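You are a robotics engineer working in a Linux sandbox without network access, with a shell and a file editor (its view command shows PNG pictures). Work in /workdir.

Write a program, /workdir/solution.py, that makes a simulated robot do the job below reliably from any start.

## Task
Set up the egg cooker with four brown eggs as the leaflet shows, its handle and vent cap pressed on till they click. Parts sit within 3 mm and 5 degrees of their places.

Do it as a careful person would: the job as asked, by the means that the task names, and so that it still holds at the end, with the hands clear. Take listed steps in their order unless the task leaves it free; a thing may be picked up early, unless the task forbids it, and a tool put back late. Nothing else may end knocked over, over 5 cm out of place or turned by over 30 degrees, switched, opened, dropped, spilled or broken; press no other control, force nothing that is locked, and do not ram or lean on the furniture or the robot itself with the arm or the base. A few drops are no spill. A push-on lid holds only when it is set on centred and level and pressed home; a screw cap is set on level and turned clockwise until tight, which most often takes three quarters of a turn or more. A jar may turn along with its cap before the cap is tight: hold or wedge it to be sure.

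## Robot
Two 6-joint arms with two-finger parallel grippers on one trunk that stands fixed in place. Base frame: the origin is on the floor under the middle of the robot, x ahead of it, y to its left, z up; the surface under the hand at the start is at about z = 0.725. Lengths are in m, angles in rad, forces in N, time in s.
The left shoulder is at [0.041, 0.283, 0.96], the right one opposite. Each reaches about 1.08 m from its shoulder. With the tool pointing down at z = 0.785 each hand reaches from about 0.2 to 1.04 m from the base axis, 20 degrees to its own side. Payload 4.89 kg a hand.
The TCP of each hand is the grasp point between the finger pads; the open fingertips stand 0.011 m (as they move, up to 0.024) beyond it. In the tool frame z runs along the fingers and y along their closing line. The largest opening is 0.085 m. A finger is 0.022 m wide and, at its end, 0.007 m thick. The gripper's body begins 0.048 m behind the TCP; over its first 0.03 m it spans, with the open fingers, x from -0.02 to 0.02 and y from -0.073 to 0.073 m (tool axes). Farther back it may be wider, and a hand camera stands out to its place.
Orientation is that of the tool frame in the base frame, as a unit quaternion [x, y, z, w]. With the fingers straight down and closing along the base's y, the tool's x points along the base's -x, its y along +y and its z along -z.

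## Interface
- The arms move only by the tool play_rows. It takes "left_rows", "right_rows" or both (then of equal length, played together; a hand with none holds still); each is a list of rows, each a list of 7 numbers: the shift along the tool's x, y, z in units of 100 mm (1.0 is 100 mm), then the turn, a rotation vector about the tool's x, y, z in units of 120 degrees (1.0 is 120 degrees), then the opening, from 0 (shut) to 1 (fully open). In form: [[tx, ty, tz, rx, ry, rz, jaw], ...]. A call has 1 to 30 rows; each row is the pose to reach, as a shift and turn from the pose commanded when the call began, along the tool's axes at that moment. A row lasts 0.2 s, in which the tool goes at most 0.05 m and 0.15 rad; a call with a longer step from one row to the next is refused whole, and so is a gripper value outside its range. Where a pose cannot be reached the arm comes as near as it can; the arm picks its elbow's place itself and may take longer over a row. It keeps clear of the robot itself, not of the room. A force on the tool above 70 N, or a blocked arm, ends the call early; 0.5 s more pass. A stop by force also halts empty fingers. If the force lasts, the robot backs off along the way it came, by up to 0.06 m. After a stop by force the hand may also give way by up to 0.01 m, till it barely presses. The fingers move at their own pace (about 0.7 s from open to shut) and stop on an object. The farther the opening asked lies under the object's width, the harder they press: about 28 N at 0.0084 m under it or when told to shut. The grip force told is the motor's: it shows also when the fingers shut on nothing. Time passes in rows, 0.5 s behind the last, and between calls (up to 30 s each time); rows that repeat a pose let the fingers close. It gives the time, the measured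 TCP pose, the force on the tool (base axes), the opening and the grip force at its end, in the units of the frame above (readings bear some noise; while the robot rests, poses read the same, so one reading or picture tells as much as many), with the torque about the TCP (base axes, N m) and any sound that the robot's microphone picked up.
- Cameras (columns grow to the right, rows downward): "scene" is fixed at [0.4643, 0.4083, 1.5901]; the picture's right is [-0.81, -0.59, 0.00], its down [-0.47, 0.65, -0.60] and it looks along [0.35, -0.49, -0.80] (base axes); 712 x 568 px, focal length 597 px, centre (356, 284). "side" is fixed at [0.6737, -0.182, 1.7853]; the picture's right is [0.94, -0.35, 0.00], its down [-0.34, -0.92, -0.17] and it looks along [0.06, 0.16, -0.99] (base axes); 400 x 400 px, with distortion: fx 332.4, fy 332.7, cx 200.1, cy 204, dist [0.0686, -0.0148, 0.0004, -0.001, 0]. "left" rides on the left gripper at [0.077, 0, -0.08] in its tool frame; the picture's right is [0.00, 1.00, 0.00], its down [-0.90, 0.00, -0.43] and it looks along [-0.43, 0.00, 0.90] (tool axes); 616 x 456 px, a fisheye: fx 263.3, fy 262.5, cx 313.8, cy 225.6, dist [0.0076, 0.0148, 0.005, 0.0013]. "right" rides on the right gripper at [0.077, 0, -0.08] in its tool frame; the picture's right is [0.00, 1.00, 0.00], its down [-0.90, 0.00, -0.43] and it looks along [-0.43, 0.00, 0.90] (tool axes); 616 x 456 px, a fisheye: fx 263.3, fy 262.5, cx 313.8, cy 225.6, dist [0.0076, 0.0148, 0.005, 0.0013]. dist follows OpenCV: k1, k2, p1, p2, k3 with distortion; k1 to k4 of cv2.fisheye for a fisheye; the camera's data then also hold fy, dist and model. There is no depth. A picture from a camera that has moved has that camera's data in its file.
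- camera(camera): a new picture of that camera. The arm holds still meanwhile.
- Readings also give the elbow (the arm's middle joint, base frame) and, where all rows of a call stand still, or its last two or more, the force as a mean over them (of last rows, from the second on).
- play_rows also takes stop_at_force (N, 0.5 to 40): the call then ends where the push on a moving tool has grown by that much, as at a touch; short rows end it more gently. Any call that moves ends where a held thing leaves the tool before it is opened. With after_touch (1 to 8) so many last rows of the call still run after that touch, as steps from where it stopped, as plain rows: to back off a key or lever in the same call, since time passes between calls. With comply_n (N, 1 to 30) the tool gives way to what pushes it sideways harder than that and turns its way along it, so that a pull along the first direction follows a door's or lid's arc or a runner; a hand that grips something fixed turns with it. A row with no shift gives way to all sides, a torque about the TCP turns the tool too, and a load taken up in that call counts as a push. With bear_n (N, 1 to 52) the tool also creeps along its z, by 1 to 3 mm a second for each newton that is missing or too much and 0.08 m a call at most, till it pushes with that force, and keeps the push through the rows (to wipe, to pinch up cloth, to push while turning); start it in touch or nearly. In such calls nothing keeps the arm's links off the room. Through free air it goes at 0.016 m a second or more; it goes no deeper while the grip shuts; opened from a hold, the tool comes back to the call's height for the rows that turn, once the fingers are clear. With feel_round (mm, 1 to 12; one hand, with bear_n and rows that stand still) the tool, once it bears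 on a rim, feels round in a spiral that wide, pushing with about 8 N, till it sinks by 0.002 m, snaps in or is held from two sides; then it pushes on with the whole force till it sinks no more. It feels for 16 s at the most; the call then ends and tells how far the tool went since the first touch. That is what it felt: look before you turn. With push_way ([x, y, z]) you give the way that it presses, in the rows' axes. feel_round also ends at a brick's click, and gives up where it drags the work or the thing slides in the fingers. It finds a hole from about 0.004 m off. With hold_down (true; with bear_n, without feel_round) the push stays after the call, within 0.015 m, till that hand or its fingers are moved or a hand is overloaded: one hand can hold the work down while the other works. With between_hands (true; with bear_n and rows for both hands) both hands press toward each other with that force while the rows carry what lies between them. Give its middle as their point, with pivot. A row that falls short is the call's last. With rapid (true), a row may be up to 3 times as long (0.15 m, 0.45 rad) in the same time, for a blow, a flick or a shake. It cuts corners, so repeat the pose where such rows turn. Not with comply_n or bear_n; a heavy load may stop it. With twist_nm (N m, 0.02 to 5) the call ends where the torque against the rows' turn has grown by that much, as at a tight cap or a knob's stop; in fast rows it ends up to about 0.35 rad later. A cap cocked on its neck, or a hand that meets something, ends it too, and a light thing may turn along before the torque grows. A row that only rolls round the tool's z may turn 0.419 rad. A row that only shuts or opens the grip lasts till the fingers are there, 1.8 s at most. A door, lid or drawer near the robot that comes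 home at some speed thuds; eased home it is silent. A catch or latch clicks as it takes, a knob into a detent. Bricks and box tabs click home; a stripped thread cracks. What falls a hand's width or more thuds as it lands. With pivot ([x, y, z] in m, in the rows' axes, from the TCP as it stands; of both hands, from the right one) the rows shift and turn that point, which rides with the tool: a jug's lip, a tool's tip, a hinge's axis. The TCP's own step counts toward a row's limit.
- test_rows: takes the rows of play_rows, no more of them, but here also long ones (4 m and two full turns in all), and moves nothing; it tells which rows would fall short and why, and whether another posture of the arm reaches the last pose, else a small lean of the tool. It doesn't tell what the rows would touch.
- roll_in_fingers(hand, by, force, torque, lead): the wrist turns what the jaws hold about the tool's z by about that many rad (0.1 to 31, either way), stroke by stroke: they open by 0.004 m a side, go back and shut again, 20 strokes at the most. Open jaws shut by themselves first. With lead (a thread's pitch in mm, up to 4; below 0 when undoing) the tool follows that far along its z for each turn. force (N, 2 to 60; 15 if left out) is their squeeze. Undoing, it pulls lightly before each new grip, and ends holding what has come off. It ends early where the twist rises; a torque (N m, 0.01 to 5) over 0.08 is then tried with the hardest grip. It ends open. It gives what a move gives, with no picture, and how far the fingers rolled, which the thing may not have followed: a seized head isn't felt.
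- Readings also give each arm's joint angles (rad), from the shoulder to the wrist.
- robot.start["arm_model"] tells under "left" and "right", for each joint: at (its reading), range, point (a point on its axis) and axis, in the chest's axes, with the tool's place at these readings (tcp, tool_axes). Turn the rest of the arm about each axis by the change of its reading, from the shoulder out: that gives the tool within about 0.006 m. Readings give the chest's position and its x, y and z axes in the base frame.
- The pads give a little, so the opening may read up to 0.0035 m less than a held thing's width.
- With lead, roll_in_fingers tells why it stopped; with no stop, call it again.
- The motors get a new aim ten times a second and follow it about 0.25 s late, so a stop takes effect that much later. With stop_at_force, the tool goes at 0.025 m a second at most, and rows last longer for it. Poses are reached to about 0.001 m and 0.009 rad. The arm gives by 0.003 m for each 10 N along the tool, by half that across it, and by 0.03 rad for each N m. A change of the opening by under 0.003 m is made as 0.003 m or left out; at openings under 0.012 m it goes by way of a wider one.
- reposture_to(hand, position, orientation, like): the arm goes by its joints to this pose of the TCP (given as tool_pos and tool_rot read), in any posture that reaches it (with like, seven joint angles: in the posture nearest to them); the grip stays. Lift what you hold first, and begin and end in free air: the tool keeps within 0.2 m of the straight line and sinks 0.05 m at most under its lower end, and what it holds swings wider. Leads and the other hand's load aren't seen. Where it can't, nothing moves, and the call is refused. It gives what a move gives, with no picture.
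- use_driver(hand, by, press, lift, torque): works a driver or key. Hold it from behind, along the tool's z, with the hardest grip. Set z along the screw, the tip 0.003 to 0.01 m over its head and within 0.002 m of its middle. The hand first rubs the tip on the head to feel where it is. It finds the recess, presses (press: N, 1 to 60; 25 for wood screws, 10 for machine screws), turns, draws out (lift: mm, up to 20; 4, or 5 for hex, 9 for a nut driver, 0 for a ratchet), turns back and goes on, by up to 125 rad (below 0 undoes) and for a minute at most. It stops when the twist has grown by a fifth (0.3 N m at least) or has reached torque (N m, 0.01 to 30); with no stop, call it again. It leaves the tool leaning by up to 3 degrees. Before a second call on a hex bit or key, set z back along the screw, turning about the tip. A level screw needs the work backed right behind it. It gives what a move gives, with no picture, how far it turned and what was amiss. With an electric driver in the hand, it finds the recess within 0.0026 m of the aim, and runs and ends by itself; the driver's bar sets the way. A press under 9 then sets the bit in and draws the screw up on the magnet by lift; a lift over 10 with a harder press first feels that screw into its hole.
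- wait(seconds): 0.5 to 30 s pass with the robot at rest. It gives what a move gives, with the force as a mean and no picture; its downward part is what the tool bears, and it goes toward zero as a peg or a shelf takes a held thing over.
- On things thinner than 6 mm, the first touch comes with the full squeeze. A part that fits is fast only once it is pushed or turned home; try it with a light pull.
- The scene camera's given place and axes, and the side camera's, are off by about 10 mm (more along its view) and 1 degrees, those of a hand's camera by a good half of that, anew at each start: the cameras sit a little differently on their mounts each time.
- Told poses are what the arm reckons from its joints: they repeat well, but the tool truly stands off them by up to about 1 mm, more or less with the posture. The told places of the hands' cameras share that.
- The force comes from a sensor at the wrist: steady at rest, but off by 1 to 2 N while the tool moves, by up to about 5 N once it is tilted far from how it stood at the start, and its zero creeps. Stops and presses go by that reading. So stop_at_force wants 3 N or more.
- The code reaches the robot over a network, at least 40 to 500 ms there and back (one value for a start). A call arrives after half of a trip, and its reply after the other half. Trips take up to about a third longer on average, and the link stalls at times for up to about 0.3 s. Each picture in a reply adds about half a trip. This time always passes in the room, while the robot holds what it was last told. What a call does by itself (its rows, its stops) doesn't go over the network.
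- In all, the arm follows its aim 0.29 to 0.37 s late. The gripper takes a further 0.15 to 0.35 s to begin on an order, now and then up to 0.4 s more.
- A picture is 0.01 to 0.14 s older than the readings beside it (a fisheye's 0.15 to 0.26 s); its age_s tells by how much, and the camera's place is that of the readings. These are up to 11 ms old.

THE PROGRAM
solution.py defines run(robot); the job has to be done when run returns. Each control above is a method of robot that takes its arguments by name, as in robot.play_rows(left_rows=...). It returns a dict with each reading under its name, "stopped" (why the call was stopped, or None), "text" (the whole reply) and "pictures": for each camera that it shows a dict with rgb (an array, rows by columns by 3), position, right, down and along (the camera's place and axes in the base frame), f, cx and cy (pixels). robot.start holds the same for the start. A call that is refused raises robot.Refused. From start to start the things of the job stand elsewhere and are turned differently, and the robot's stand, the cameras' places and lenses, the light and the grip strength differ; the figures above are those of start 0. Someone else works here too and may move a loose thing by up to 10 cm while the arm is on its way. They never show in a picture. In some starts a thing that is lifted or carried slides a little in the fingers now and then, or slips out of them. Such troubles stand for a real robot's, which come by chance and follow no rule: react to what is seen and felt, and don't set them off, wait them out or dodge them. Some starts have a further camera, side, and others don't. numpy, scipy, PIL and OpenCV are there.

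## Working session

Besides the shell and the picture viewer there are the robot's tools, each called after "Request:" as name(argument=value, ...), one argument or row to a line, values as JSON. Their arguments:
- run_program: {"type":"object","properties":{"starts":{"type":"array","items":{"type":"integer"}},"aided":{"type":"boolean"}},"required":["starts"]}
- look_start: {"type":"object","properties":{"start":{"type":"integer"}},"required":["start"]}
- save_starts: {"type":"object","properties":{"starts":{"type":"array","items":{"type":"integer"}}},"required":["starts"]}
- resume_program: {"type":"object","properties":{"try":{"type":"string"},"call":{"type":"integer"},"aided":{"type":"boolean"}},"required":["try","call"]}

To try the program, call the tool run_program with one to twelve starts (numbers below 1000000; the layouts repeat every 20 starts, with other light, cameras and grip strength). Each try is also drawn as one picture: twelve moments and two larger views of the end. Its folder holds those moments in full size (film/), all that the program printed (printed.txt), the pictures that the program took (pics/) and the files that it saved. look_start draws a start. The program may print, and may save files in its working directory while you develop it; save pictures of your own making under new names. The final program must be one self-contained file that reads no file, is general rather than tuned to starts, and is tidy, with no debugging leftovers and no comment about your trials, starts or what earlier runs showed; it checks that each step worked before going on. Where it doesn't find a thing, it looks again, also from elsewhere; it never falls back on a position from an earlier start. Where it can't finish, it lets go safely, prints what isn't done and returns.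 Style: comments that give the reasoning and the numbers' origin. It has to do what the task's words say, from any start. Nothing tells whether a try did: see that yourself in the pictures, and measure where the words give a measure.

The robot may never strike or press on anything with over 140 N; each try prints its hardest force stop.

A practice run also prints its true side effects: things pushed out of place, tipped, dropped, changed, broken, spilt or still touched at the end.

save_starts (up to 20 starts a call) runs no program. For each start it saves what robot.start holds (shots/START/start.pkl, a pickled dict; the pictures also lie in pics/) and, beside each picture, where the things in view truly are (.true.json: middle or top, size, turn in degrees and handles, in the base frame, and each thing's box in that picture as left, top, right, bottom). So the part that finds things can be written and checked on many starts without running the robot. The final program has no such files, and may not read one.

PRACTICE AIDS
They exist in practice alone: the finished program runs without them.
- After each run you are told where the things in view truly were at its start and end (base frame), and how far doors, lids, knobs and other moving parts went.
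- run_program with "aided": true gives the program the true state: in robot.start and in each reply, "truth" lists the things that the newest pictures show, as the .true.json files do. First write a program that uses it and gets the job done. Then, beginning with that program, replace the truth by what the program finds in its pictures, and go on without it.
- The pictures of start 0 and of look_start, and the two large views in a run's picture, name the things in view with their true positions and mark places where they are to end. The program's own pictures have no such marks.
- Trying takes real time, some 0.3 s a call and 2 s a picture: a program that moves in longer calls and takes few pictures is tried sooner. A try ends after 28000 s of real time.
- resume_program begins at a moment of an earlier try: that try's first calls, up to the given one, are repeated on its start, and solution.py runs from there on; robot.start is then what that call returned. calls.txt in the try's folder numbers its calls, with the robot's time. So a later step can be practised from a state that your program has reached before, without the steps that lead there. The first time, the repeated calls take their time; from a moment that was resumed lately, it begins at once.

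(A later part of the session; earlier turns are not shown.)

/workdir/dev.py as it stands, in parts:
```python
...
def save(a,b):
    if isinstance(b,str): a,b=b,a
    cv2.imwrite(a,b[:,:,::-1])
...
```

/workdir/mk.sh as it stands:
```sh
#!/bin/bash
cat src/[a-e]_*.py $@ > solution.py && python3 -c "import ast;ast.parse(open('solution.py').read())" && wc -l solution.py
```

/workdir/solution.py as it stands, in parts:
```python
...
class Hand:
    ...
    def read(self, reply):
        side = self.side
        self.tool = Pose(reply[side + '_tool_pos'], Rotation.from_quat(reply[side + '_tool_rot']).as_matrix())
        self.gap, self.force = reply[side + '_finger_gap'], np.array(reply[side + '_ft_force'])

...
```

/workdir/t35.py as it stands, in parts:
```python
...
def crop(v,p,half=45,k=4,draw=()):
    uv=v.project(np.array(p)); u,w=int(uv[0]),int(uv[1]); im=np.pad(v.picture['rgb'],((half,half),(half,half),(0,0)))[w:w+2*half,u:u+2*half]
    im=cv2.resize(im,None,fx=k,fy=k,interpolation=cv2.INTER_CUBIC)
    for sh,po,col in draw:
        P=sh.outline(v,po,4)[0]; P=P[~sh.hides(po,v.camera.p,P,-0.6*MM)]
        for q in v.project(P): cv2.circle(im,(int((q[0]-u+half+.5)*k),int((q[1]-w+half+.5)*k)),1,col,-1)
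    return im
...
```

```bash
cd /workdir && ls && wc -l solution.py && cp solution.py /tmp/final_check.py && ./mk.sh && cmp solution.py /tmp/final_check.py && echo same && python3 -c "import ast;ast.parse(open('solution.py').read())" && sed -n 1,60p solution.py
```

```text
ba.py
cal1.py
cal2.py
capcases.pkl
capcases2.pkl
dev.py
e1.py
e10.py
e11.py
e12.py
e13.py
e14.py
e15.py
e16.py
e17.py
e18.py
e2.py
e3.py
e4.py
e5.py
e6.py
e7.py
e8.py
e9.py
ed.py
eggerr.py
ex1.py
ex2.py
ex3.py
ex4.py
ex5.py
exhead.py
kin.py
lib0.py
mk.sh
mont.py
moves.py
o1.txt
o2.txt
pics
pp.sh
rackoff.py
rect.py
rep.sh
rr.sh
runs
rz.py
shapes.py
shots
show.py
slides.py
slips.py
solution.py
src
src_016
src_018
src_022
src_026
start0
t1.py
t10.py
t11.py
t12.py
t13.py
t14.py
t15.py
t16.py
t17.py
t18.py
t19.py
t2.py
t20.py
t21.py
t22.py
t23.py
t24.py
t25.py
t26.py
t27.py
t28.py
t29.py
t3.py
t30.py
t31.py
t32.py
t33.py
t34.py
t35.py
t36.py
t37.py
t38.py
t39.py
t4.py
t40.py
t41.py
t42.py
t43.py
t44.py
t45.py
t46.py
t47.py
t48.py
t49.py
t5.py
t6.py
t7.py
t8.py
t9.py
touches.py
v
vw.py
yaws.py
zdev.py
zdrop.py
zinj.py
zleaf.py
1575 solution.py
1575 solution.py
same
"""Sets up the egg cooker in the leaflet's order: rack, handle, four eggs, lid, vent cap.

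The fits leave 1 to 1.5 mm of play, so all is found with the hands' cameras, from close by. Each camera is first
calibrated on the rack's pattern of steam holes. The other parts are round: they are found by fitting a model's
outline to the edges in the pictures, and that also tells how they lie in the fingers.

The left hand takes the rack and the eggs, the right hand the handle, the lid and the cap. A part is lowered till
it touches, and the height of the touch tells whether it went in; handle and cap are then pressed till they click.
Things may be moved or slip at any time, so each step checks its result and, if need be, starts over with a new look.
"""
from contextlib import suppress
from dataclasses import dataclass, replace
from functools import partial
from itertools import product

import cv2
import numpy as np
from scipy import ndimage
from scipy.optimize import least_squares
from scipy.spatial.transform import Rotation

MM = 1e-3
DEG = np.pi / 180
UP = np.array([0.0, 0.0, 1.0])


# ---------------------------------------------------------------- geometry

def unit(v):
    return v / np.maximum(np.linalg.norm(v, axis=-1, keepdims=True), 1e-12)


def turn(rotvec):
    return Rotation.from_rotvec(rotvec).as_matrix()


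def heading(azimuth):
    return np.array([np.cos(azimuth), np.sin(azimuth), 0.0])


def wrap(angle, period=2 * np.pi):
    return (angle + period / 2) % period - period / 2


def swing(a, b):
    """The shortest turn that takes direction a to direction b."""
    normal = np.cross(a, b)
    return turn(unit(normal) * np.arctan2(np.linalg.norm(normal), a @ b))


def bearing(v):
    return float(np.arctan2(v[1], v[0]))


def apart(p, q):
    """Distance of two points as seen from above."""
    return float(np.hypot(p[0] - q[0], p[1] - q[1]))


class Pose:
```

Request:
run_program(
  starts=[100,101,102,103,104,105,106,107,108,109,110,111],
)

```text
start 100: the program ran to its end; ended at 456 s after 289 calls; force stops 0; side effects: none; picture: runs/028_start100/film.png
truly, at the start (base frame, m): egg cooker base middle [0.789, -0.052, 0.757], turned -69.0 degrees; egg rack middle [0.861, 0.201, 0.745], turned -86.0 degrees; brown egg middle [0.666, 0.235, 0.767], turned -86.0 degrees; brown egg middle [0.74, 0.24, 0.767], turned -86.0 degrees; brown egg middle [0.671, 0.16, 0.767], turned -86.0 degrees; brown egg middle [0.746, 0.165, 0.767], turned -86.0 degrees; dome lid middle [0.874, -0.33, 0.786], turned -98.0 degrees; rack handle middle [0.729, -0.251, 0.769], turned -98.0 degrees; steam vent cap middle [0.714, -0.36, 0.745], turned -98.0 degrees; white prep board middle [0.786, 0.206, 0.741], turned -86.0 degrees; grey prep board middle [0.815, -0.323, 0.735], turned -98.0 degrees; yellow beaker middle [0.885, -0.55, 0.769], turned -90.0 degrees
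truly, at the end (base frame, m): egg cooker base middle [0.746, -0.092, 0.757], turned -65.0 degrees; egg rack middle [0.747, -0.092, 0.787], turned -65.0 degrees; brown egg middle [0.763, -0.05, 0.809], turned -16.0 degrees; brown egg middle [0.789, -0.107, 0.809], turned -106.0 degrees; brown egg middle [0.705, -0.077, 0.809], turned -106.0 degrees; brown egg middle [0.732, -0.134, 0.809], turned -16.0 degrees; dome lid middle [0.746, -0.093, 0.834], turned -97.0 degrees; rack handle middle [0.747, -0.092, 0.823], turned -98.0 degrees; steam vent cap middle [0.746, -0.093, 0.891], turned -97.0 degrees; white prep board middle [0.786, 0.206, 0.741], turned -86.0 degrees; grey prep board middle [0.815, -0.323, 0.735], turned -98.0 degrees; yellow beaker middle [0.885, -0.55, 0.769], turned -90.0 degrees
The egg cooker is set up.

start 101: the program ran to its end; ended at 516 s after 293 calls; force stops 0; side effects: none; picture: runs/028_start101/film.png
truly, at the start (base frame, m): egg cooker base middle [0.818, -0.038, 0.757], turned -86.0 degrees; egg rack middle [0.881, 0.205, 0.745], turned -97.0 degrees; brown egg middle [0.695, 0.275, 0.767], turned -97.0 degrees; brown egg middle [0.77, 0.266, 0.767], turned -97.0 degrees; brown egg middle [0.687, 0.2, 0.767], turned -97.0 degrees; brown egg middle [0.761, 0.191, 0.767], turned -97.0 degrees; dome lid middle [0.826, -0.293, 0.786], turned -96.0 degrees; rack handle middle [0.678, -0.217, 0.769], turned -96.0 degrees; steam vent cap middle [0.667, -0.326, 0.745], turned -96.0 degrees; grey prep board middle [0.766, -0.286, 0.735], turned -96.0 degrees; white prep board middle [0.808, 0.224, 0.741], turned -97.0 degrees; yellow beaker middle [0.885, -0.55, 0.769], turned -90.0 degrees
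truly, at the end (base frame, m): egg cooker base middle [0.784, -0.036, 0.757], turned -84.0 degrees; egg rack middle [0.785, -0.036, 0.787], turned -84.0 degrees; brown egg middle [0.819, -0.064, 0.809], turned -136.0 degrees; brown egg middle [0.75, -0.008, 0.809], turned -136.0 degrees; brown egg middle [0.757, -0.071, 0.809], turned -45.0 degrees; brown egg middle [0.813, -0.002, 0.809], turned -46.0 degrees; dome lid middle [0.784, -0.036, 0.834], turned -96.0 degrees; rack handle middle [0.785, -0.036, 0.823], turned -97.0 degrees; steam vent cap middle [0.784, -0.036, 0.891], turned -94.0 degrees; grey prep board middle [0.766, -0.286, 0.735], turned -96.0 degrees; white prep board middle [0.808, 0.224, 0.741], turned -97.0 degrees; yellow beaker middle [0.885, -0.55, 0.769], turned -90.0 degrees
The egg cooker is set up.

start 102: the program ran to its end; ended at 439 s after 280 calls; force stops 0; side effects: none; picture: runs/028_start102/film.png
truly, at the start (base frame, m): egg cooker base middle [0.851, -0.068, 0.757], turned -111.0 degrees; egg rack middle [0.825, 0.172, 0.745], turned -88.0 degrees; brown egg middle [0.631, 0.212, 0.767], turned -88.0 degrees; brown egg middle [0.706, 0.215, 0.767], turned -88.0 degrees; brown egg middle [0.633, 0.137, 0.767], turned -88.0 degrees; brown egg middle [0.708, 0.14, 0.767], turned -88.0 degrees; dome lid middle [0.823, -0.309, 0.786], turned -91.0 degrees; rack handle middle [0.669, -0.246, 0.769], turned -91.0 degrees; steam vent cap middle [0.667, -0.356, 0.745], turned -91.0 degrees; white prep board middle [0.749, 0.179, 0.741], turned -88.0 degrees; grey prep board middle [0.763, -0.308, 0.735], turned -91.0 degrees
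truly, at the end (base frame, m): egg cooker base middle [0.764, -0.074, 0.757], turned -115.0 degrees; egg rack middle [0.764, -0.073, 0.787], turned -116.0 degrees; brown egg middle [0.806, -0.059, 0.809], turned -68.0 degrees; brown egg middle [0.779, -0.115, 0.809], turned -159.0 degrees; brown egg middle [0.722, -0.088, 0.809], turned -69.0 degrees; brown egg middle [0.749, -0.031, 0.809], turned -159.0 degrees; dome lid middle [0.764, -0.074, 0.834], turned -91.0 degrees; rack handle middle [0.764, -0.073, 0.823], turned -92.0 degrees; steam vent cap middle [0.764, -0.074, 0.891], turned -92.0 degrees; grey prep board middle [0.763, -0.308, 0.735], turned -91.0 degrees; white prep board middle [0.749, 0.179, 0.741], turned -88.0 degrees; yellow beaker middle [0.885, -0.55, 0.769], turned -90.0 degrees
The egg cooker is set up.

start 103: the program ran to its end; ended at 442 s after 277 calls; force stops 0; side effects: none; picture: runs/028_start103/film.png
truly, at the start (base frame, m): egg cooker base middle [0.821, -0.061, 0.757], turned -79.0 degrees; egg rack middle [0.893, 0.183, 0.745], turned -91.0 degrees; brown egg middle [0.702, 0.235, 0.767], turned -91.0 degrees; brown egg middle [0.777, 0.233, 0.767], turned -91.0 degrees; brown egg middle [0.7, 0.16, 0.767], turned -91.0 degrees; brown egg middle [0.775, 0.158, 0.767], turned -91.0 degrees; dome lid middle [0.889, -0.308, 0.786], turned -89.0 degrees; rack handle middle [0.734, -0.25, 0.769], turned -89.0 degrees; steam vent cap middle [0.735, -0.36, 0.745], turned -89.0 degrees; white prep board middle [0.818, 0.195, 0.741], turned -91.0 degrees; grey prep board middle [0.829, -0.309, 0.735], turned -89.0 degrees
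truly, at the end (base frame, m): egg cooker base middle [0.77, -0.064, 0.757], turned -81.0 degrees; egg rack middle [0.77, -0.063, 0.787], turned -82.0 degrees; brown egg middle [0.806, -0.09, 0.809], turned -133.0 degrees; brown egg middle [0.734, -0.036, 0.809], turned -127.0 degrees; brown egg middle [0.797, -0.027, 0.809], turned -38.0 degrees; brown egg middle [0.744, -0.099, 0.809], turned -38.0 degrees; dome lid middle [0.771, -0.064, 0.834], turned -89.0 degrees; rack handle middle [0.77, -0.063, 0.823], turned -88.0 degrees; steam vent cap middle [0.771, -0.064, 0.891], turned -80.0 degrees; grey prep board middle [0.829, -0.309, 0.735], turned -89.0 degrees; white prep board middle [0.818, 0.195, 0.741], turned -91.0 degrees; yellow beaker middle [0.885, -0.55, 0.769], turned -90.0 degrees
The egg cooker is set up.

start 104: the program ran to its end; ended at 438 s after 273 calls; force stops 0; side effects: none; picture: runs/028_start104/film.png
truly, at the start (base frame, m): egg cooker base middle [0.808, -0.084, 0.757], turned -98.0 degrees; egg rack middle [0.876, 0.2, 0.745], turned -99.0 degrees; brown egg middle [0.693, 0.277, 0.767], turned -99.0 degrees; brown egg middle [0.767, 0.265, 0.767], turned -99.0 degrees; brown egg middle [0.682, 0.202, 0.767], turned -99.0 degrees; brown egg middle [0.756, 0.191, 0.767], turned -99.0 degrees; dome lid middle [0.808, -0.36, 0.786], turned -96.0 degrees; rack handle middle [0.66, -0.284, 0.769], turned -96.0 degrees; steam vent cap middle [0.649, -0.394, 0.745], turned -96.0 degrees; grey prep board middle [0.748, -0.354, 0.735], turned -96.0 degrees; yellow beaker middle [0.885, -0.55, 0.769], turned -90.0 degrees; white prep board middle [0.803, 0.221, 0.741], turned -99.0 degrees; green beaker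 middle [0.98, -0.505, 0.769], turned -90.0 degrees; yellow beaker lid middle [0.875, -0.655, 0.735], turned -90.0 degrees
truly, at the end (base frame, m): egg cooker base middle [0.753, -0.086, 0.757], turned -99.0 degrees; egg rack middle [0.753, -0.087, 0.787], turned -99.0 degrees; brown egg middle [0.789, -0.061, 0.809], turned -63.0 degrees; brown egg middle [0.779, -0.123, 0.809], turned -153.0 degrees; brown egg middle [0.717, -0.113, 0.809], turned -63.0 degrees; brown egg middle [0.727, -0.051, 0.809], turned -153.0 degrees; dome lid middle [0.752, -0.086, 0.834], turned -96.0 degrees; rack handle middle [0.753, -0.087, 0.823], turned -96.0 degrees; steam vent cap middle [0.752, -0.086, 0.891], turned -96.0 degrees; grey prep board middle [0.748, -0.354, 0.735], turned -96.0 degrees; white prep board middle [0.803, 0.221, 0.741], turned -99.0 degrees; yellow beaker middle [0.885, -0.55, 0.769], turned -90.0 degrees
The egg cooker is set up.

start 105: the program ran to its end; ended at 422 s after 270 calls; force stops 0; side effects: none; picture: runs/028_start105/film.png
truly, at the start (base frame, m): egg cooker base middle [0.841, -0.038, 0.757], turned -79.0 degrees; egg rack middle [0.875, 0.198, 0.745], turned -95.0 degrees; brown egg middle [0.688, 0.264, 0.767], turned -95.0 degrees; brown egg middle [0.763, 0.257, 0.767], turned -95.0 degrees; brown egg middle [0.681, 0.189, 0.767], turned -95.0 degrees; brown egg middle [0.756, 0.182, 0.767], turned -95.0 degrees; dome lid middle [0.811, -0.302, 0.786], turned -94.0 degrees; rack handle middle [0.661, -0.232, 0.769], turned -94.0 degrees; steam vent cap middle [0.653, -0.341, 0.745], turned -94.0 degrees; grey prep board middle [0.751, -0.298, 0.735], turned -94.0 degrees; white prep board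 middle [0.802, 0.215, 0.741], turned -95.0 degrees
truly, at the end (base frame, m): egg cooker base middle [0.783, -0.041, 0.757], turned -81.0 degrees; egg rack middle [0.784, -0.042, 0.787], turned -81.0 degrees; brown egg middle [0.748, -0.016, 0.809], turned -131.0 degrees; brown egg middle [0.82, -0.068, 0.809], turned -132.0 degrees; brown egg middle [0.758, -0.078, 0.809], turned -41.0 degrees; brown egg middle [0.81, -0.006, 0.809], turned -44.0 degrees; dome lid middle [0.783, -0.042, 0.834], turned -94.0 degrees; rack handle middle [0.784, -0.042, 0.823], turned -94.0 degrees; steam vent cap middle [0.783, -0.042, 0.891], turned -94.0 degrees; grey prep board middle [0.751, -0.298, 0.735], turned -94.0 degrees; white prep board middle [0.802, 0.215, 0.741], turned -95.0 degrees; yellow beaker middle [0.885, -0.55, 0.769], turned -90.0 degrees
The egg cooker is set up.

start 106: the program ran to its end; ended at 657 s after 311 calls; force stops 0; side effects: none; picture: runs/028_start106/film.png
truly, at the start (base frame, m): egg cooker base middle [0.784, -0.067, 0.757], turned -84.0 degrees; egg rack middle [0.874, 0.178, 0.745], turned -104.0 degrees; brown egg middle [0.699, 0.272, 0.767], turned -104.0 degrees; brown egg middle [0.772, 0.253, 0.767], turned -104.0 degrees; brown egg middle [0.68, 0.2, 0.767], turned -104.0 degrees; brown egg middle [0.753, 0.181, 0.767], turned -104.0 degrees; dome lid middle [0.82, -0.33, 0.786], turned -75.0 degrees; rack handle middle [0.655, -0.311, 0.769], turned -75.0 degrees; steam vent cap middle [0.683, -0.418, 0.745], turned -75.0 degrees; grey prep board middle [0.762, -0.345, 0.735], turned -75.0 degrees; yellow beaker middle [0.885, -0.55, 0.769], turned -90.0 degrees; white prep board middle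 [0.803, 0.207, 0.741], turned -104.0 degrees; green beaker middle [0.98, -0.505, 0.769], turned -90.0 degrees
truly, at the end (base frame, m): egg cooker base middle [0.763, -0.067, 0.757], turned -84.0 degrees; egg rack middle [0.764, -0.067, 0.787], turned -85.0 degrees; brown egg middle [0.792, -0.032, 0.809], turned -53.0 degrees; brown egg middle [0.735, -0.101, 0.809], turned -50.0 degrees; brown egg middle [0.729, -0.038, 0.809], turned -142.0 degrees; brown egg middle [0.798, -0.095, 0.809], turned -140.0 degrees; dome lid middle [0.764, -0.068, 0.834], turned -75.0 degrees; rack handle middle [0.764, -0.067, 0.823], turned -76.0 degrees; steam vent cap middle [0.764, -0.068, 0.891], turned -75.0 degrees; grey prep board middle [0.762, -0.345, 0.735], turned -75.0 degrees; white prep board middle [0.803, 0.206, 0.741], turned -104.0 degrees; yellow beaker middle [0.885, -0.55, 0.769], turned -90.0 degrees
egg 3 into its cup: the egg slipped out of the fingers
The egg cooker is set up.

start 107: the program ran to its end; ended at 441 s after 277 calls; force stops 0; side effects: none; picture: runs/028_start107/film.png
truly, at the start (base frame, m): egg cooker base middle [0.827, -0.04, 0.757], turned -92.0 degrees; egg rack middle [0.88, 0.176, 0.745], turned -96.0 degrees; brown egg middle [0.694, 0.245, 0.767], turned -96.0 degrees; brown egg middle [0.768, 0.236, 0.767], turned -96.0 degrees; brown egg middle [0.685, 0.17, 0.767], turned -96.0 degrees; brown egg middle [0.76, 0.162, 0.767], turned -96.0 degrees; dome lid middle [0.868, -0.314, 0.786], turned -107.0 degrees; rack handle middle [0.737, -0.211, 0.769], turned -107.0 degrees; steam vent cap middle [0.705, -0.316, 0.745], turned -107.0 degrees; grey prep board middle [0.81, -0.296,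 0.735], turned -107.0 degrees; white prep board middle [0.806, 0.194, 0.741], turned -96.0 degrees
truly, at the end (base frame, m): egg cooker base middle [0.784, -0.043, 0.757], turned -95.0 degrees; egg rack middle [0.784, -0.042, 0.787], turned -95.0 degrees; brown egg middle [0.818, -0.013, 0.809], turned -56.0 degrees; brown egg middle [0.813, -0.076, 0.809], turned -146.0 degrees; brown egg middle [0.75, -0.071, 0.809], turned -57.0 degrees; brown egg middle [0.755, -0.008, 0.809], turned -147.0 degrees; dome lid middle [0.784, -0.042, 0.834], turned -107.0 degrees; rack handle middle [0.784, -0.042, 0.823], turned -106.0 degrees; steam vent cap middle [0.784, -0.042, 0.891], turned -106.0 degrees; grey prep board middle [0.81, -0.296, 0.735], turned -107.0 degrees; white prep board middle [0.806, 0.194, 0.741], turned -96.0 degrees; yellow beaker middle [0.885, -0.55, 0.769], turned -90.0 degrees
The egg cooker is set up.

start 108: the program ran to its end; ended at 475 s after 280 calls; force stops 0; side effects: none; picture: runs/028_start108/film.png
truly, at the start (base frame, m): egg cooker base middle [0.876, -0.045, 0.757], turned -92.0 degrees; egg rack middle [0.877, 0.185, 0.745], turned -104.0 degrees; brown egg middle [0.702, 0.277, 0.767], turned -104.0 degrees; brown egg middle [0.775, 0.259, 0.767], turned -104.0 degrees; brown egg middle [0.684, 0.205, 0.767], turned -104.0 degrees; brown egg middle [0.757, 0.186, 0.767], turned -104.0 degrees; dome lid middle [0.861, -0.288, 0.786], turned -84.0 degrees; rack handle middle [0.701, -0.245, 0.769], turned -84.0 degrees; steam vent cap middle [0.713, -0.354, 0.745], turned -84.0 degrees; grey prep board middle [0.802, -0.295, 0.735], turned -84.0 degrees; white prep board middle [0.807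, 0.213, 0.741], turned -104.0 degrees; yellow beaker middle [0.885, -0.55, 0.769], turned -90.0 degrees
truly, at the end (base frame, m): egg cooker base middle [0.778, -0.047, 0.757], turned -94.0 degrees; egg rack middle [0.779, -0.047, 0.787], turned -94.0 degrees; brown egg middle [0.809, -0.081, 0.809], turned -152.0 degrees; brown egg middle [0.813, -0.018, 0.809], turned -62.0 degrees; brown egg middle [0.746, -0.076, 0.809], turned -63.0 degrees; brown egg middle [0.75, -0.013, 0.809], turned -152.0 degrees; dome lid middle [0.778, -0.048, 0.834], turned -84.0 degrees; rack handle middle [0.779, -0.047, 0.823], turned -83.0 degrees; steam vent cap middle [0.778, -0.048, 0.891], turned -84.0 degrees; grey prep board middle [0.802, -0.295, 0.735], turned -84.0 degrees; white prep board middle [0.807, 0.212, 0.741], turned -104.0 degrees; yellow beaker middle [0.885, -0.55, 0.769], turned -90.0 degrees
The egg cooker is set up.

start 109: the program ran to its end; ended at 427 s after 273 calls; force stops 0; side effects: none; picture: runs/028_start109/film.png
truly, at the start (base frame, m): egg cooker base middle [0.782, -0.051, 0.757], turned -99.0 degrees; egg rack middle [0.839, 0.18, 0.745], turned -86.0 degrees; brown egg middle [0.644, 0.213, 0.767], turned -86.0 degrees; brown egg middle [0.719, 0.219, 0.767], turned -86.0 degrees; brown egg middle [0.649, 0.138, 0.767], turned -86.0 degrees; brown egg middle [0.724, 0.144, 0.767], turned -86.0 degrees; dome lid middle [0.875, -0.328, 0.786], turned -92.0 degrees; rack handle middle [0.722, -0.263, 0.769], turned -92.0 degrees; steam vent cap middle [0.719, -0.373, 0.745], turned -92.0 degrees; white prep board middle [0.764, 0.184, 0.741], turned -86.0 degrees
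truly, at the end (base frame, m): egg cooker base middle [0.782, -0.051, 0.757], turned -99.0 degrees; egg rack middle [0.782, -0.051, 0.787], turned -99.0 degrees; brown egg middle [0.818, -0.025, 0.809], turned -50.0 degrees; brown egg middle [0.808, -0.087, 0.809], turned -140.0 degrees; brown egg middle [0.746, -0.077, 0.809], turned -49.0 degrees; brown egg middle [0.756, -0.015, 0.809], turned -140.0 degrees; dome lid middle [0.783, -0.051, 0.834], turned -92.0 degrees; rack handle middle [0.782, -0.051, 0.823], turned -92.0 degrees; steam vent cap middle [0.783, -0.051, 0.891], turned -93.0 degrees; white prep board middle [0.764, 0.184, 0.741], turned -86.0 degrees; grey prep board middle [0.815, -0.326, 0.735], turned -92.0 degrees; yellow beaker middle [0.885, -0.55, 0.769], turned -90.0 degrees
The egg cooker is set up.

start 110: the program ran to its end; ended at 452 s after 275 calls; force stops 0; side effects: none; picture: runs/028_start110/film.png
truly, at the start (base frame, m): egg cooker base middle [0.776, -0.037, 0.757], turned -68.0 degrees; egg rack middle [0.876, 0.233, 0.745], turned -83.0 degrees; brown egg middle [0.679, 0.256, 0.767], turned -83.0 degrees; brown egg middle [0.754, 0.265, 0.767], turned -83.0 degrees; brown egg middle [0.689, 0.181, 0.767], turned -83.0 degrees; brown egg middle [0.763, 0.191, 0.767], turned -83.0 degrees; dome lid middle [0.829, -0.281, 0.786], turned -85.0 degrees; rack handle middle [0.669, -0.235, 0.769], turned -85.0 degrees; steam vent cap middle [0.679, -0.345, 0.745], turned -85.0 degrees; grey prep board middle [0.77, -0.287, 0.735], turned -85.0 degrees; white prep board middle [0.801, 0.234, 0.741], turned -83.0 degrees
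truly, at the end (base frame, m): egg cooker base middle [0.776, -0.037, 0.757], turned -68.0 degrees; egg rack middle [0.777, -0.037, 0.787], turned -69.0 degrees; brown egg middle [0.795, 0.003, 0.809], turned -16.0 degrees; brown egg middle [0.818, -0.055, 0.809], turned -106.0 degrees; brown egg middle [0.759, -0.078, 0.809], turned -15.0 degrees; brown egg middle [0.736, -0.02, 0.809], turned -105.0 degrees; dome lid middle [0.776, -0.038, 0.834], turned -85.0 degrees; rack handle middle [0.777, -0.037, 0.823], turned -84.0 degrees; steam vent cap middle [0.776, -0.038, 0.891], turned -85.0 degrees; grey prep board middle [0.77, -0.287, 0.735], turned -85.0 degrees; white prep board middle [0.801, 0.234, 0.741], turned -83.0 degrees; yellow beaker middle [0.885, -0.55, 0.769], turned -90.0 degrees
The egg cooker is set up.

start 111: the program ran to its end; ended at 504 s after 326 calls; force stops 0; side effects: none; picture: runs/028_start111/film.png
truly, at the start (base frame, m): egg cooker base middle [0.788, -0.055, 0.757], turned -99.0 degrees; egg rack middle [0.884, 0.181, 0.745], turned -87.0 degrees; brown egg middle [0.689, 0.217, 0.767], turned -87.0 degrees; brown egg middle [0.764, 0.221, 0.767], turned -87.0 degrees; brown egg middle [0.693, 0.142, 0.767], turned -87.0 degrees; brown egg middle [0.768, 0.146, 0.767], turned -87.0 degrees; dome lid middle [0.835, -0.323, 0.786], turned -102.0 degrees; rack handle middle [0.696, -0.233, 0.769], turned -102.0 degrees; steam vent cap middle [0.673, -0.34, 0.745], turned -102.0 degrees; white prep board middle [0.808, 0.186, 0.741], turned -87.0 degrees; grey prep board middle [0.777, -0.311, 0.735], turned -102.0 degrees
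truly, at the end (base frame, m): egg cooker base middle [0.774, -0.055, 0.757], turned -99.0 degrees; egg rack middle [0.775, -0.055, 0.787], turned -98.0 degrees; brown egg middle [0.81, -0.028, 0.809], turned -50.0 degrees; brown egg middle [0.801, -0.091, 0.809], turned -140.0 degrees; brown egg middle [0.748, -0.019, 0.809], turned -140.0 degrees; brown egg middle [0.739, -0.082, 0.809], turned -50.0 degrees; dome lid middle [0.774, -0.056, 0.834], turned -102.0 degrees; rack handle middle [0.775, -0.055, 0.823], turned -102.0 degrees; steam vent cap middle [0.774, -0.056, 0.891], turned -102.0 degrees; grey prep board middle [0.777, -0.311, 0.735], turned -102.0 degrees; white prep board middle [0.808, 0.186, 0.741], turned -87.0 degrees; yellow beaker middle [0.885, -0.55, 0.769], turned -90.0 degrees
The egg cooker is set up.
```

View /workdir/runs/028_start106/film.png

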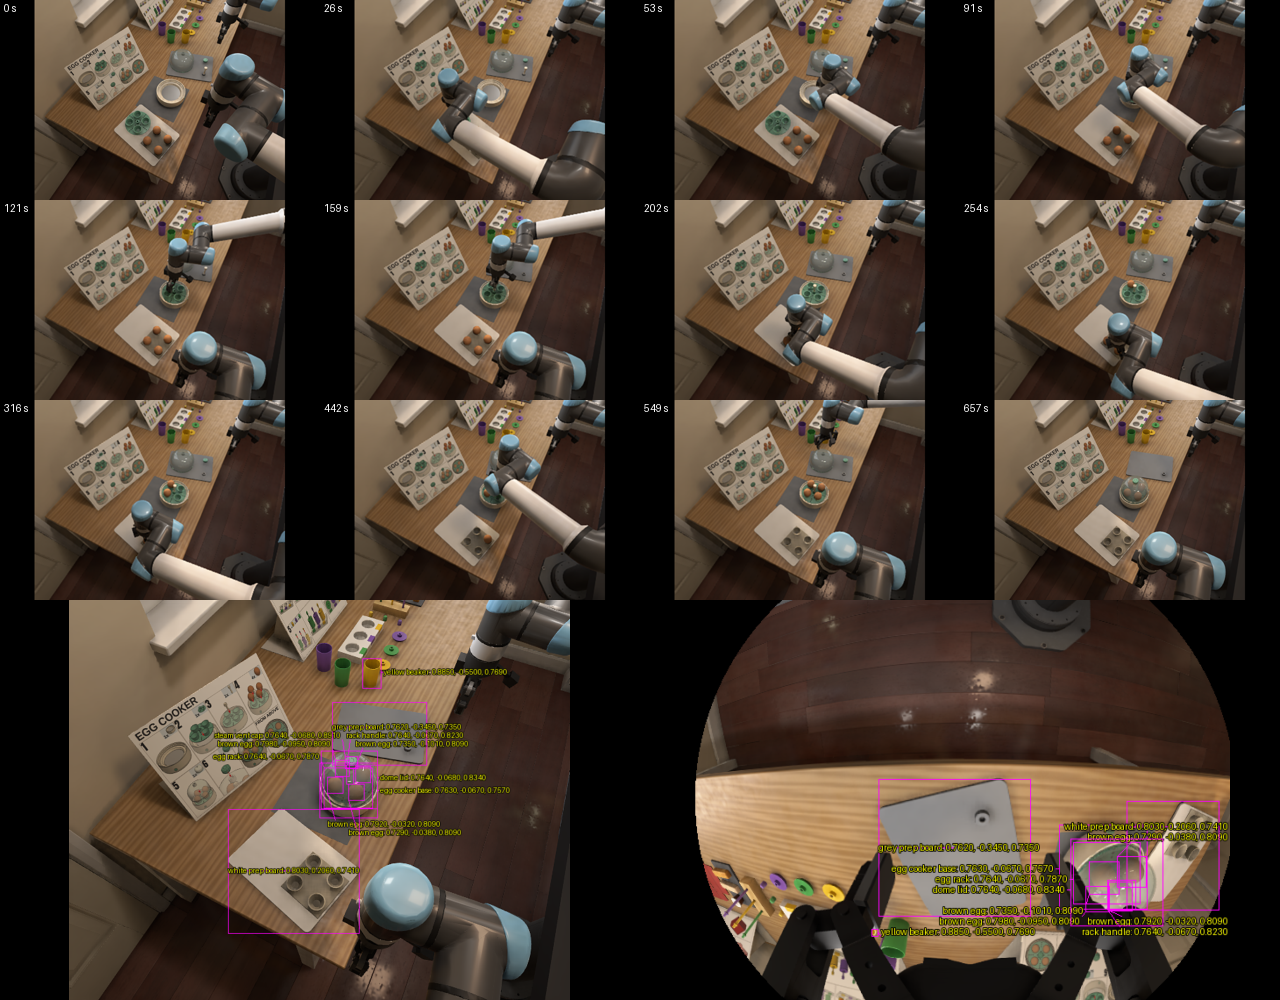

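```bash
cd /workdir && ls runs/028_start106 && ls runs/028_start106/film && ls runs/028_start106/pics | grep png | wc -l && for d in runs/028_start1*; do echo "$d: clicks $(grep -ci click $d/calls.txt) thuds $(grep -ci thud $d/calls.txt)"; done; head -5 runs/028_start106/calls.txt; cat runs/028_start106/printed.txt | head
```

```text
calls.txt
film
film.png
pics
printed.txt
solution.py
00_0s.png
01_26s.png
02_53s.png
03_91s.png
04_121s.png
05_159s.png
06_202s.png
07_254s.png
08_316s.png
09_442s.png
10_549s.png
11_657s.png
113
runs/028_start100: clicks 0 thuds 0
runs/028_start101: clicks 0 thuds 0
runs/028_start102: clicks 0 thuds 0
runs/028_start103: clicks 0 thuds 0
runs/028_start104: clicks 0 thuds 0
runs/028_start105: clicks 0 thuds 0
runs/028_start106: clicks 0 thuds 0
runs/028_start107: clicks 0 thuds 0
runs/028_start108: clicks 0 thuds 0
runs/028_start109: clicks 0 thuds 0
runs/028_start110: clicks 0 thuds 0
runs/028_start111: clicks 0 thuds 0
1 1.8 s play_rows
2 4.7 s play_rows
3 5.3 s camera
4 8.9 s play_rows
5 11.3 s play_rows
egg 3 into its cup: the egg slipped out of the fingers
The egg cooker is set up.
```

```bash
cd /workdir && ls runs/028_start106/pics | grep png | tr '\n' ' ' && awk '{ if (prev!="" && $2-prev>9) print "gap", $0, $2-prev; prev=$2 }' runs/028_start106/calls.txt; grep -n "def " src/d_job.py
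```

```text
000_left.png 000_right.png 000_scene.png 000_side.png 003_left.png 008_left.png 010_left.png 013_left.png 015_left.png 019_left.png 022_left.png 025_left.png 035_left.png 037_left.png 040_left.png 045_left.png 047_left.png 054_left.png 056_left.png 060_left.png 065_left.png 069_right.png 072_right.png 074_right.png 077_right.png 080_right.png 084_right.png 086_right.png 090_right.png 092_right.png 098_right.png 101_right.png 104_right.png 113_left.png 115_left.png 119_left.png 121_left.png 124_left.png 127_left.png 133_left.png 135_left.png 138_left.png 144_left.png 146_left.png 149_left.png 151_left.png 155_left.png 157_left.png 160_left.png 162_left.png 168_left.png 171_left.png 174_left.png 179_left.png 182_left.png 184_left.png 186_left.png 190_left.png 192_left.png 195_left.png 197_left.png 204_left.png 206_left.png 208_left.png 211_left.png 213_left.png 215_left.png 217_left.png 219_left.png 224_left.png 226_left.png 231_left.png 235_left.png 238_left.png 243_left.png 245_left.png 247_left.png 250_left.png 253_left.png 255_left.png 258_left.png 260_left.png 266_left.png 268_left.png 271_left.png 277_left.png 279_left.png 281_left.png 283_left.png 285_left.png 287_left.png 290_left.png 292_left.png 294_left.png 296_left.png 299_right.png 301_right.png 304_right.png 306_right.png 309_right.png 311_right.png 316_right.png 319_right.png 322_right.png 329_right.png 333_right.png 335_right.png 338_right.png 340_right.png 345_right.png 347_right.png 350_right.png 357_right.png gap 184 395.0 s test_rows 25.4
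61:    def name(self):
64:    def resting(self, point, tilt, towards=0.0):
70:    def fallen(self, point, tilt, ways):
74:    def grasp(self, pose, R):
104:def see(part, views, guess, spread, axes=np.eye(3), others=()):
121:def see_standing(part, views, guess):
133:def cap_misfit(view, pose):
153:def see_fallen(part, views, point, others):
175:def clear_spots(view, middle):
186:def button_azimuth(view, base):
204:    def __init__(self, robot):
216:    def go(self, hand, point, R, opening=None):
232:    def clearance(self, tool, opening):
240:    def look_from(self, hand, point, yaw=0.0, opening=None):
244:    def park(self, hand):
250:    def take_turn(self, hand):
254:    def lookouts(self, hand, last):
263:    def under(view):
267:    def candidates(self, view, shape, height, least, count=4):
272:    def fallen_candidates(self, view, part):
284:    def calibrate(self, hand, rack):
294:    def find_rack(self, hand):
317:    def inspect(self, hand, part, guess):
322:        def look(yaw):
337:    def find(self, hand, part):
353:    def is_loose(self, pose):
356:    def clutter(self, near=None):
366:    def see_base(self, view, shape=BASE_RIM, others=(), search=False):
377:    def find_base(self, hand, shape):
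386:    def read_button(self, hand):
403:    def see_rack(self, view, reach=0.015):
418:    def find_cooker(self, hand):
430:    def take(self, hand, part, lift):
445:    def survey(self, hand):
453:    def pick(self, hand, part, pose, yaw, lift):
466:    def pick_fallen(self, hand, part, pose, lift):
477:        def room(grasp):
493:    def lay_down(self, hand, spots):
514:    def close_in(self, hand, part, pose, R):
534:    def grip(hand, part, pose):
544:    def lift(hand, height):
547:    def check_hold(self, hand):
568:    def set_down(self, hand, target, refresh):
577:        def over(height):
583:        def goes_in(offset):
614:    def search_while_holding(self, hand):
626:    def press_home(hand):
635:    def release(hand, clearance):
640:    def free_hands(self):
656:    def draw_base_in(self):
675:    def rack_errors(self, hand):
681:    def put_rack(self, attempt):
695:        def target():
710:    def put_handle(self, attempt):
727:    def cup(self, k):
732:    def see_egg(self, hand, k):
744:    def put_egg(self, k, attempt):
766:    def check_eggs(self, attempt):
770:    def true_up_rack(self, attempt):
787:    def lid_is_down(self, hand):
798:    def put_lid(self, attempt):
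809:    def put_cap(self, attempt):
816:        def look():
835:    def carry_out(self, name, step):
844:    def run(self):
862:def run(robot):
```

```bash
cd /workdir && sed -n 650,870p src/d_job.py && python3 - <<'E'
from PIL import Image, ImageDraw
import glob,os
d='runs/028_start106/pics/'
ns=['206','208','211','213','215','217','219','224','226','231','235','238']
W=Image.new('RGB',(4*410,3*304))
for i,n in enumerate(ns):
    im=Image.open(d+n+'_left.png').resize((410,304)); ImageDraw.Draw(im).text((4,4),n,fill='yellow'); W.paste(im,((i%4)*410,(i//4)*304))
W.save('v/slip106.png')
W=Image.new('RGB',(6*270,4*240))
for i,r in enumerate(sorted(glob.glob('runs/028_start1*'))):
    L=sorted(glob.glob(r+'/pics/*_left.png'))[-1]; R=sorted(glob.glob(r+'/pics/*_right.png'))[-1]
    for j,f in enumerate((L,R)):
        im=Image.open(f).crop((173,60,443,300)); ImageDraw.Draw(im).text((4,4),r[-3:]+' '+os.path.basename(f),fill='yellow')
        W.paste(im,((i%6)*270,((i//6)*2+j)*240))
W.save('v/ends028.png')
E
```

```text
                with suppress(Setback):
                    hand.let_go(max(hand.opening, hand.gap + 0.01))
                    hand.rise(self.top + 0.036, step=0.015)

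    # ------------------------------------------------------------ the leaflet's steps

    def draw_base_in(self):
        """Slides the base towards the robot, no farther than it takes for the left hand to reach the farthest cup."""
        reach = 0.905 - CUP_RING - 5 * MM  # fingers down, an arm reaches 0.905 m at the height eggs are carried
        shoulder = self.left.shoulder
        for _ in range(4):
            self.find_base(self.take_turn(self.left), BASE)
            if apart(self.base.p, shoulder) < reach + 8 * MM:
                return
            x, y = self.base.p[:2]
            goal = shoulder[0] + np.sqrt(max(reach ** 2 - (y - shoulder[1]) ** 2, 0.3))
            # Shut fingers go inside, 8 mm over the heating plate, and meet the near wall 62 mm from the middle.
            inside = np.array([x - 0.035, y, TABLE + 0.072])
            hand = self.left if apart(inside, shoulder) < 0.905 else self.take_turn(self.right)
            self.go(hand, inside, pointing_down(), 0)
            hand.move([goal - 0.062, y, inside[2]], step=0.005, guard=15)
            hand.move(hand.aim.p + [0.015, 0, 0.005])
            self.base = Pose([hand.aim.p[0] + 0.047, y, TABLE])
        raise Setback("the base doesn't come within reach")

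    def rack_errors(self, hand):
        """How far the rack in the base is off: sideways, in height, in tilt and in turn."""
        front = self.read_button(hand)
        return (apart(self.rack.p, self.base.p), abs(self.rack.p[2] - TABLE - RACK_SEAT), self.rack.tilt,
                abs(wrap(self.rack.yaw - front, np.pi / 2)))

    def put_rack(self, attempt):
        hand = self.take_turn(self.left)
        # About half of what the task allows at first, so that the eggs have room too; later, what it allows.
        limits = (1.8 * MM, 1.5 * MM, 1.5 * DEG, 2.2 * DEG) if attempt < 3 else (2.7 * MM, 2 * MM, 2 * DEG, 4.5 * DEG)
        if attempt and self.base and self.find_cooker(hand):
            if np.all(np.array(self.rack_errors(hand)) < limits):
                return
            rack, lift = self.rack, TABLE + RACK_SEAT + RACK_PART.entry + 0.004
        else:
            self.rack = None
            rack, lift = self.find_rack(hand), TABLE + 0.082  # 11 mm over the eggs in their tray
            self.draw_base_in()
        front = self.read_button(hand)

        def target():
            if apart(self.base.p, hand.shoulder) > 0.9:
                raise Setback('the base has been moved out of reach')
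            return self.base.at(RACK_SEAT), wrap(front - (Pose(UP, pointing_down()) @ hand.load.held).yaw, np.pi / 2)

        # The fingers close along a row of dots: only there is room for them between the cups.
        self.pick(hand, RACK_PART, rack, wrap(rack.yaw, np.pi / 2), lift)
        self.set_down(hand, target, lambda view: self.see_base(view, others=[(RACK, hand.carried)]))
        self.rack = hand.carried
        self.release(hand, 0.04)
        if not self.find_cooker(hand):
            raise Setback("the rack isn't in the base")
        if np.any(np.array(self.rack_errors(hand)) > limits):
            raise Setback('the rack is off its place')

    def put_handle(self, attempt):
        hand = self.take_turn(self.right)
        if not hand.calibrated:
            if attempt:
                self.find_base(hand, BASE_RIM)
            view = self.look_from(hand, self.base.p + 0.17 * UP, 0, hand.FULL_OPENING)
            match = match_dots(view, Pose(self.base.at(RACK_SEAT), self.rack.R), 0.12, 9)
            if match is None:
                raise Setback("the rack isn't to be seen")
            self.rack = self.calibrate(hand, match[0])
            self.base = Pose([*self.rack.p[:2], TABLE])
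        self.take(hand, HANDLE_PART, self.top + 0.006)
        self.set_down(hand, lambda: (self.rack.at(HANDLE_SEAT), 0), lambda view: self.see_rack(view, 0.03))
        self.press_home(hand)
        self.handle_in, self.top = True, TABLE + RACK_SEAT + HANDLE_SEAT + HANDLE.height
        self.release(hand, 0.04)

    def cup(self, k):
        """Foot of the egg in cup k, and the tool's yaw there: the fingers close round the rack, clear of the handle."""
        azimuth = wrap(self.rack.yaw, np.pi / 2) + (-45, 45, -135, 135)[k] * DEG
        return self.rack.p + CUP_RING * heading(azimuth) + EGG_SEAT * UP, wrap(azimuth, np.pi)

    def see_egg(self, hand, k):
        """The pose of the egg in cup k, from three slanting views that show its lean; None if there is no egg."""
        views, places = [], []
        for yaw in (-80 * DEG, 0, 80 * DEG)[::1 if hand.yaw < 0 else -1]:
            point = [*(self.cup(k)[0] - 0.035 * heading(yaw))[:2], self.top + 0.036]
            views.append(self.look_from(hand, point, yaw, hand.FULL_OPENING))
            self.see_rack(views[-1])
            places.append(self.cup(k)[0])
        upright = Pose(np.mean(places, 0))  # 1 mm of error in the cup's place would read as 4 degrees of lean
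        fit = fit_outline(views, EGG, upright, IN_CUP, EGG_PIVOT, self.clutter(upright), windows=(8, 5, 3, 2, 1.2, 1))
        return fit.pose if fit.support > 0.6 else None

    def put_egg(self, k, attempt):
        hand = self.take_turn(self.left)
        self.filled.discard(k)
        if attempt:  # whatever went wrong may have disturbed the other eggs
            self.doubted |= self.filled
        if (k == 0 or attempt) and not self.find_cooker(hand):
            raise Setback("the rack isn't to be seen")
        limit = (3 if attempt < 6 else 4.5) * DEG  # the lean is read to about 1.5 degrees
        egg = self.see_egg(hand, k) if attempt or k in self.doubted else None
        if egg is None:
            self.take(hand, EGG_PART, self.top + 0.006)
        elif egg.tilt > limit:
            self.pick(hand, EGG_PART, egg, self.cup(k)[1], self.cup(k)[0][2] + 0.03)
        if hand.load:
            self.set_down(hand, lambda: self.cup(k), self.see_rack)
            self.release(hand, 0.05)
            egg = self.see_egg(hand, k)
            if egg is None or egg.tilt > limit:
                raise Setback("the egg doesn't stand upright in its cup")
        self.filled.add(k)
        self.doubted.discard(k)

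    def check_eggs(self, attempt):
        while self.doubted:
            self.put_egg(min(self.doubted), 0)

    def true_up_rack(self, attempt):
        """The rack has 1.7 mm of play, and handle and eggs nudge it. So it is slid to the middle by its handle."""
        hand = self.take_turn(self.right)
        for _ in range(2):
            if not self.find_cooker(hand):
                raise Setback("the rack isn't to be seen")
            shift = (self.base.p - self.rack.p) * [1, 1, 0]
            twist = wrap(self.read_button(hand) - self.rack.yaw, np.pi / 2)
            if np.linalg.norm(shift) < 1.2 * MM and abs(twist) < 2.2 * DEG:
                return
            handle = Pose(self.rack.at(HANDLE_SEAT))
            self.go(hand, handle.at(HANDLE_PART.grip + 0.005), pointing_down(self.cup(0)[1] + 45 * DEG), 0.03)
            self.grip(hand, HANDLE_PART, handle)
            hand.clicked = True  # it is fast, so it must not be lifted
            hand.move(hand.aim.p + shift, turn(UP * twist) @ hand.aim.R)
            self.release(hand, 0.04)

    def lid_is_down(self, hand):
        """Touches the lid's neck with shut fingers: a lid caught on the rim stands 4 mm or more too high."""
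        level = TABLE + LID_SEAT + LID.height + finger_reach(0)
        self.go(hand, [*self.lid.p[:2], level + 0.012], pointing_down(), 0)
        touched = hand.move([*self.lid.p[:2], level - 0.005], step=0.002, guard=3.5)
        error = hand.tool.p[2] - level
        hand.rise(level + 0.015)
        if not touched:
            raise Setback("the lid isn't on the base")
        return error < 2 * MM

    def put_lid(self, attempt):
        hand = self.take_turn(self.right)
        lid = self.lid and self.inspect(hand, LID_PART, self.lid)
        lid = lid or self.find(hand, LID_PART)
        self.pick(hand, LID_PART, lid, 0, TABLE + RACK_SEAT + HANDLE_SEAT + HANDLE.height + 0.008)
        self.set_down(hand, lambda: (self.base.at(LID_SEAT), 0), self.see_base)
        self.lid, self.top = hand.carried, TABLE + LID_SEAT + LID.height
        self.release(hand, 0.03)
        if not self.lid_is_down(hand):
            raise Setback('the lid is caught on the rim')

    def put_cap(self, attempt):
        hand = self.take_turn(self.right)
        # The lid has about 1 mm of play in the base; the fingers' last place on its neck tells which way it lies.
        offset = (self.lid.p - self.base.p) * [1, 1, 0]
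        neck = unit(offset) * min(np.linalg.norm(offset) / 2, MM) + (LID_SEAT + CAP_SEAT) * UP
        carry = TABLE + LID_SEAT + LID.height + 0.012

        def look():
            view = self.look_from(hand, [*self.base.p[:2], carry + 0.055], 0, hand.FULL_OPENING)
            self.see_base(view)
            return view

        on_neck = attempt and see_standing(CAP_PART, [look()], Pose(self.base.p + neck + 4 * MM * UP))
        if on_neck:
            self.pick(hand, CAP_PART, on_neck.pose, 0, carry)
        else:
            self.take(hand, CAP_PART, carry)
        self.set_down(hand, lambda: (self.base.p + neck, 0),
                      lambda view: self.see_base(view, others=[(CAP, hand.carried)]))
        self.press_home(hand)
        self.top = TABLE + LID_SEAT + CAP_SEAT + CAP.height
        self.release(hand, 0.04)
        cap = see(CAP_PART, [look()], Pose(self.base.p + neck), LEANING)
        if cap is None or np.linalg.norm(cap.p - self.base.at(LID_SEAT + CAP_SEAT)) > 3 * MM:
            raise Unfinished("the cap has clicked, but it doesn't look to be in its place")

    def carry_out(self, name, step):
        for attempt in range(8):
            try:
                return step(attempt)
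            except Setback as setback:
                print(f'{name}: {setback}')
                self.free_hands()
        raise Unfinished('too many setbacks')

    def run(self):
        steps = [('rack into the base', self.put_rack), ('handle into the rack', self.put_handle),
                 *((f'egg {k + 1} into its cup', partial(self.put_egg, k)) for k in range(4)),
                 ('eggs checked', self.check_eggs), ('rack centred', self.true_up_rack),
                 ('lid onto the base', self.put_lid), ('vent cap onto the lid', self.put_cap)]
        try:
            while steps:
                self.carry_out(*steps[0])
                steps.pop(0)
            print('The egg cooker is set up.')
        except Unfinished as reason:
            print(f'Stopped: {reason}. Not done: ' + ', '.join(name for name, _ in steps))
            self.free_hands()
        for hand in (self.left, self.right):
            with suppress(Setback):
                self.park(hand)


def run(robot):
    Job(robot).run()
```

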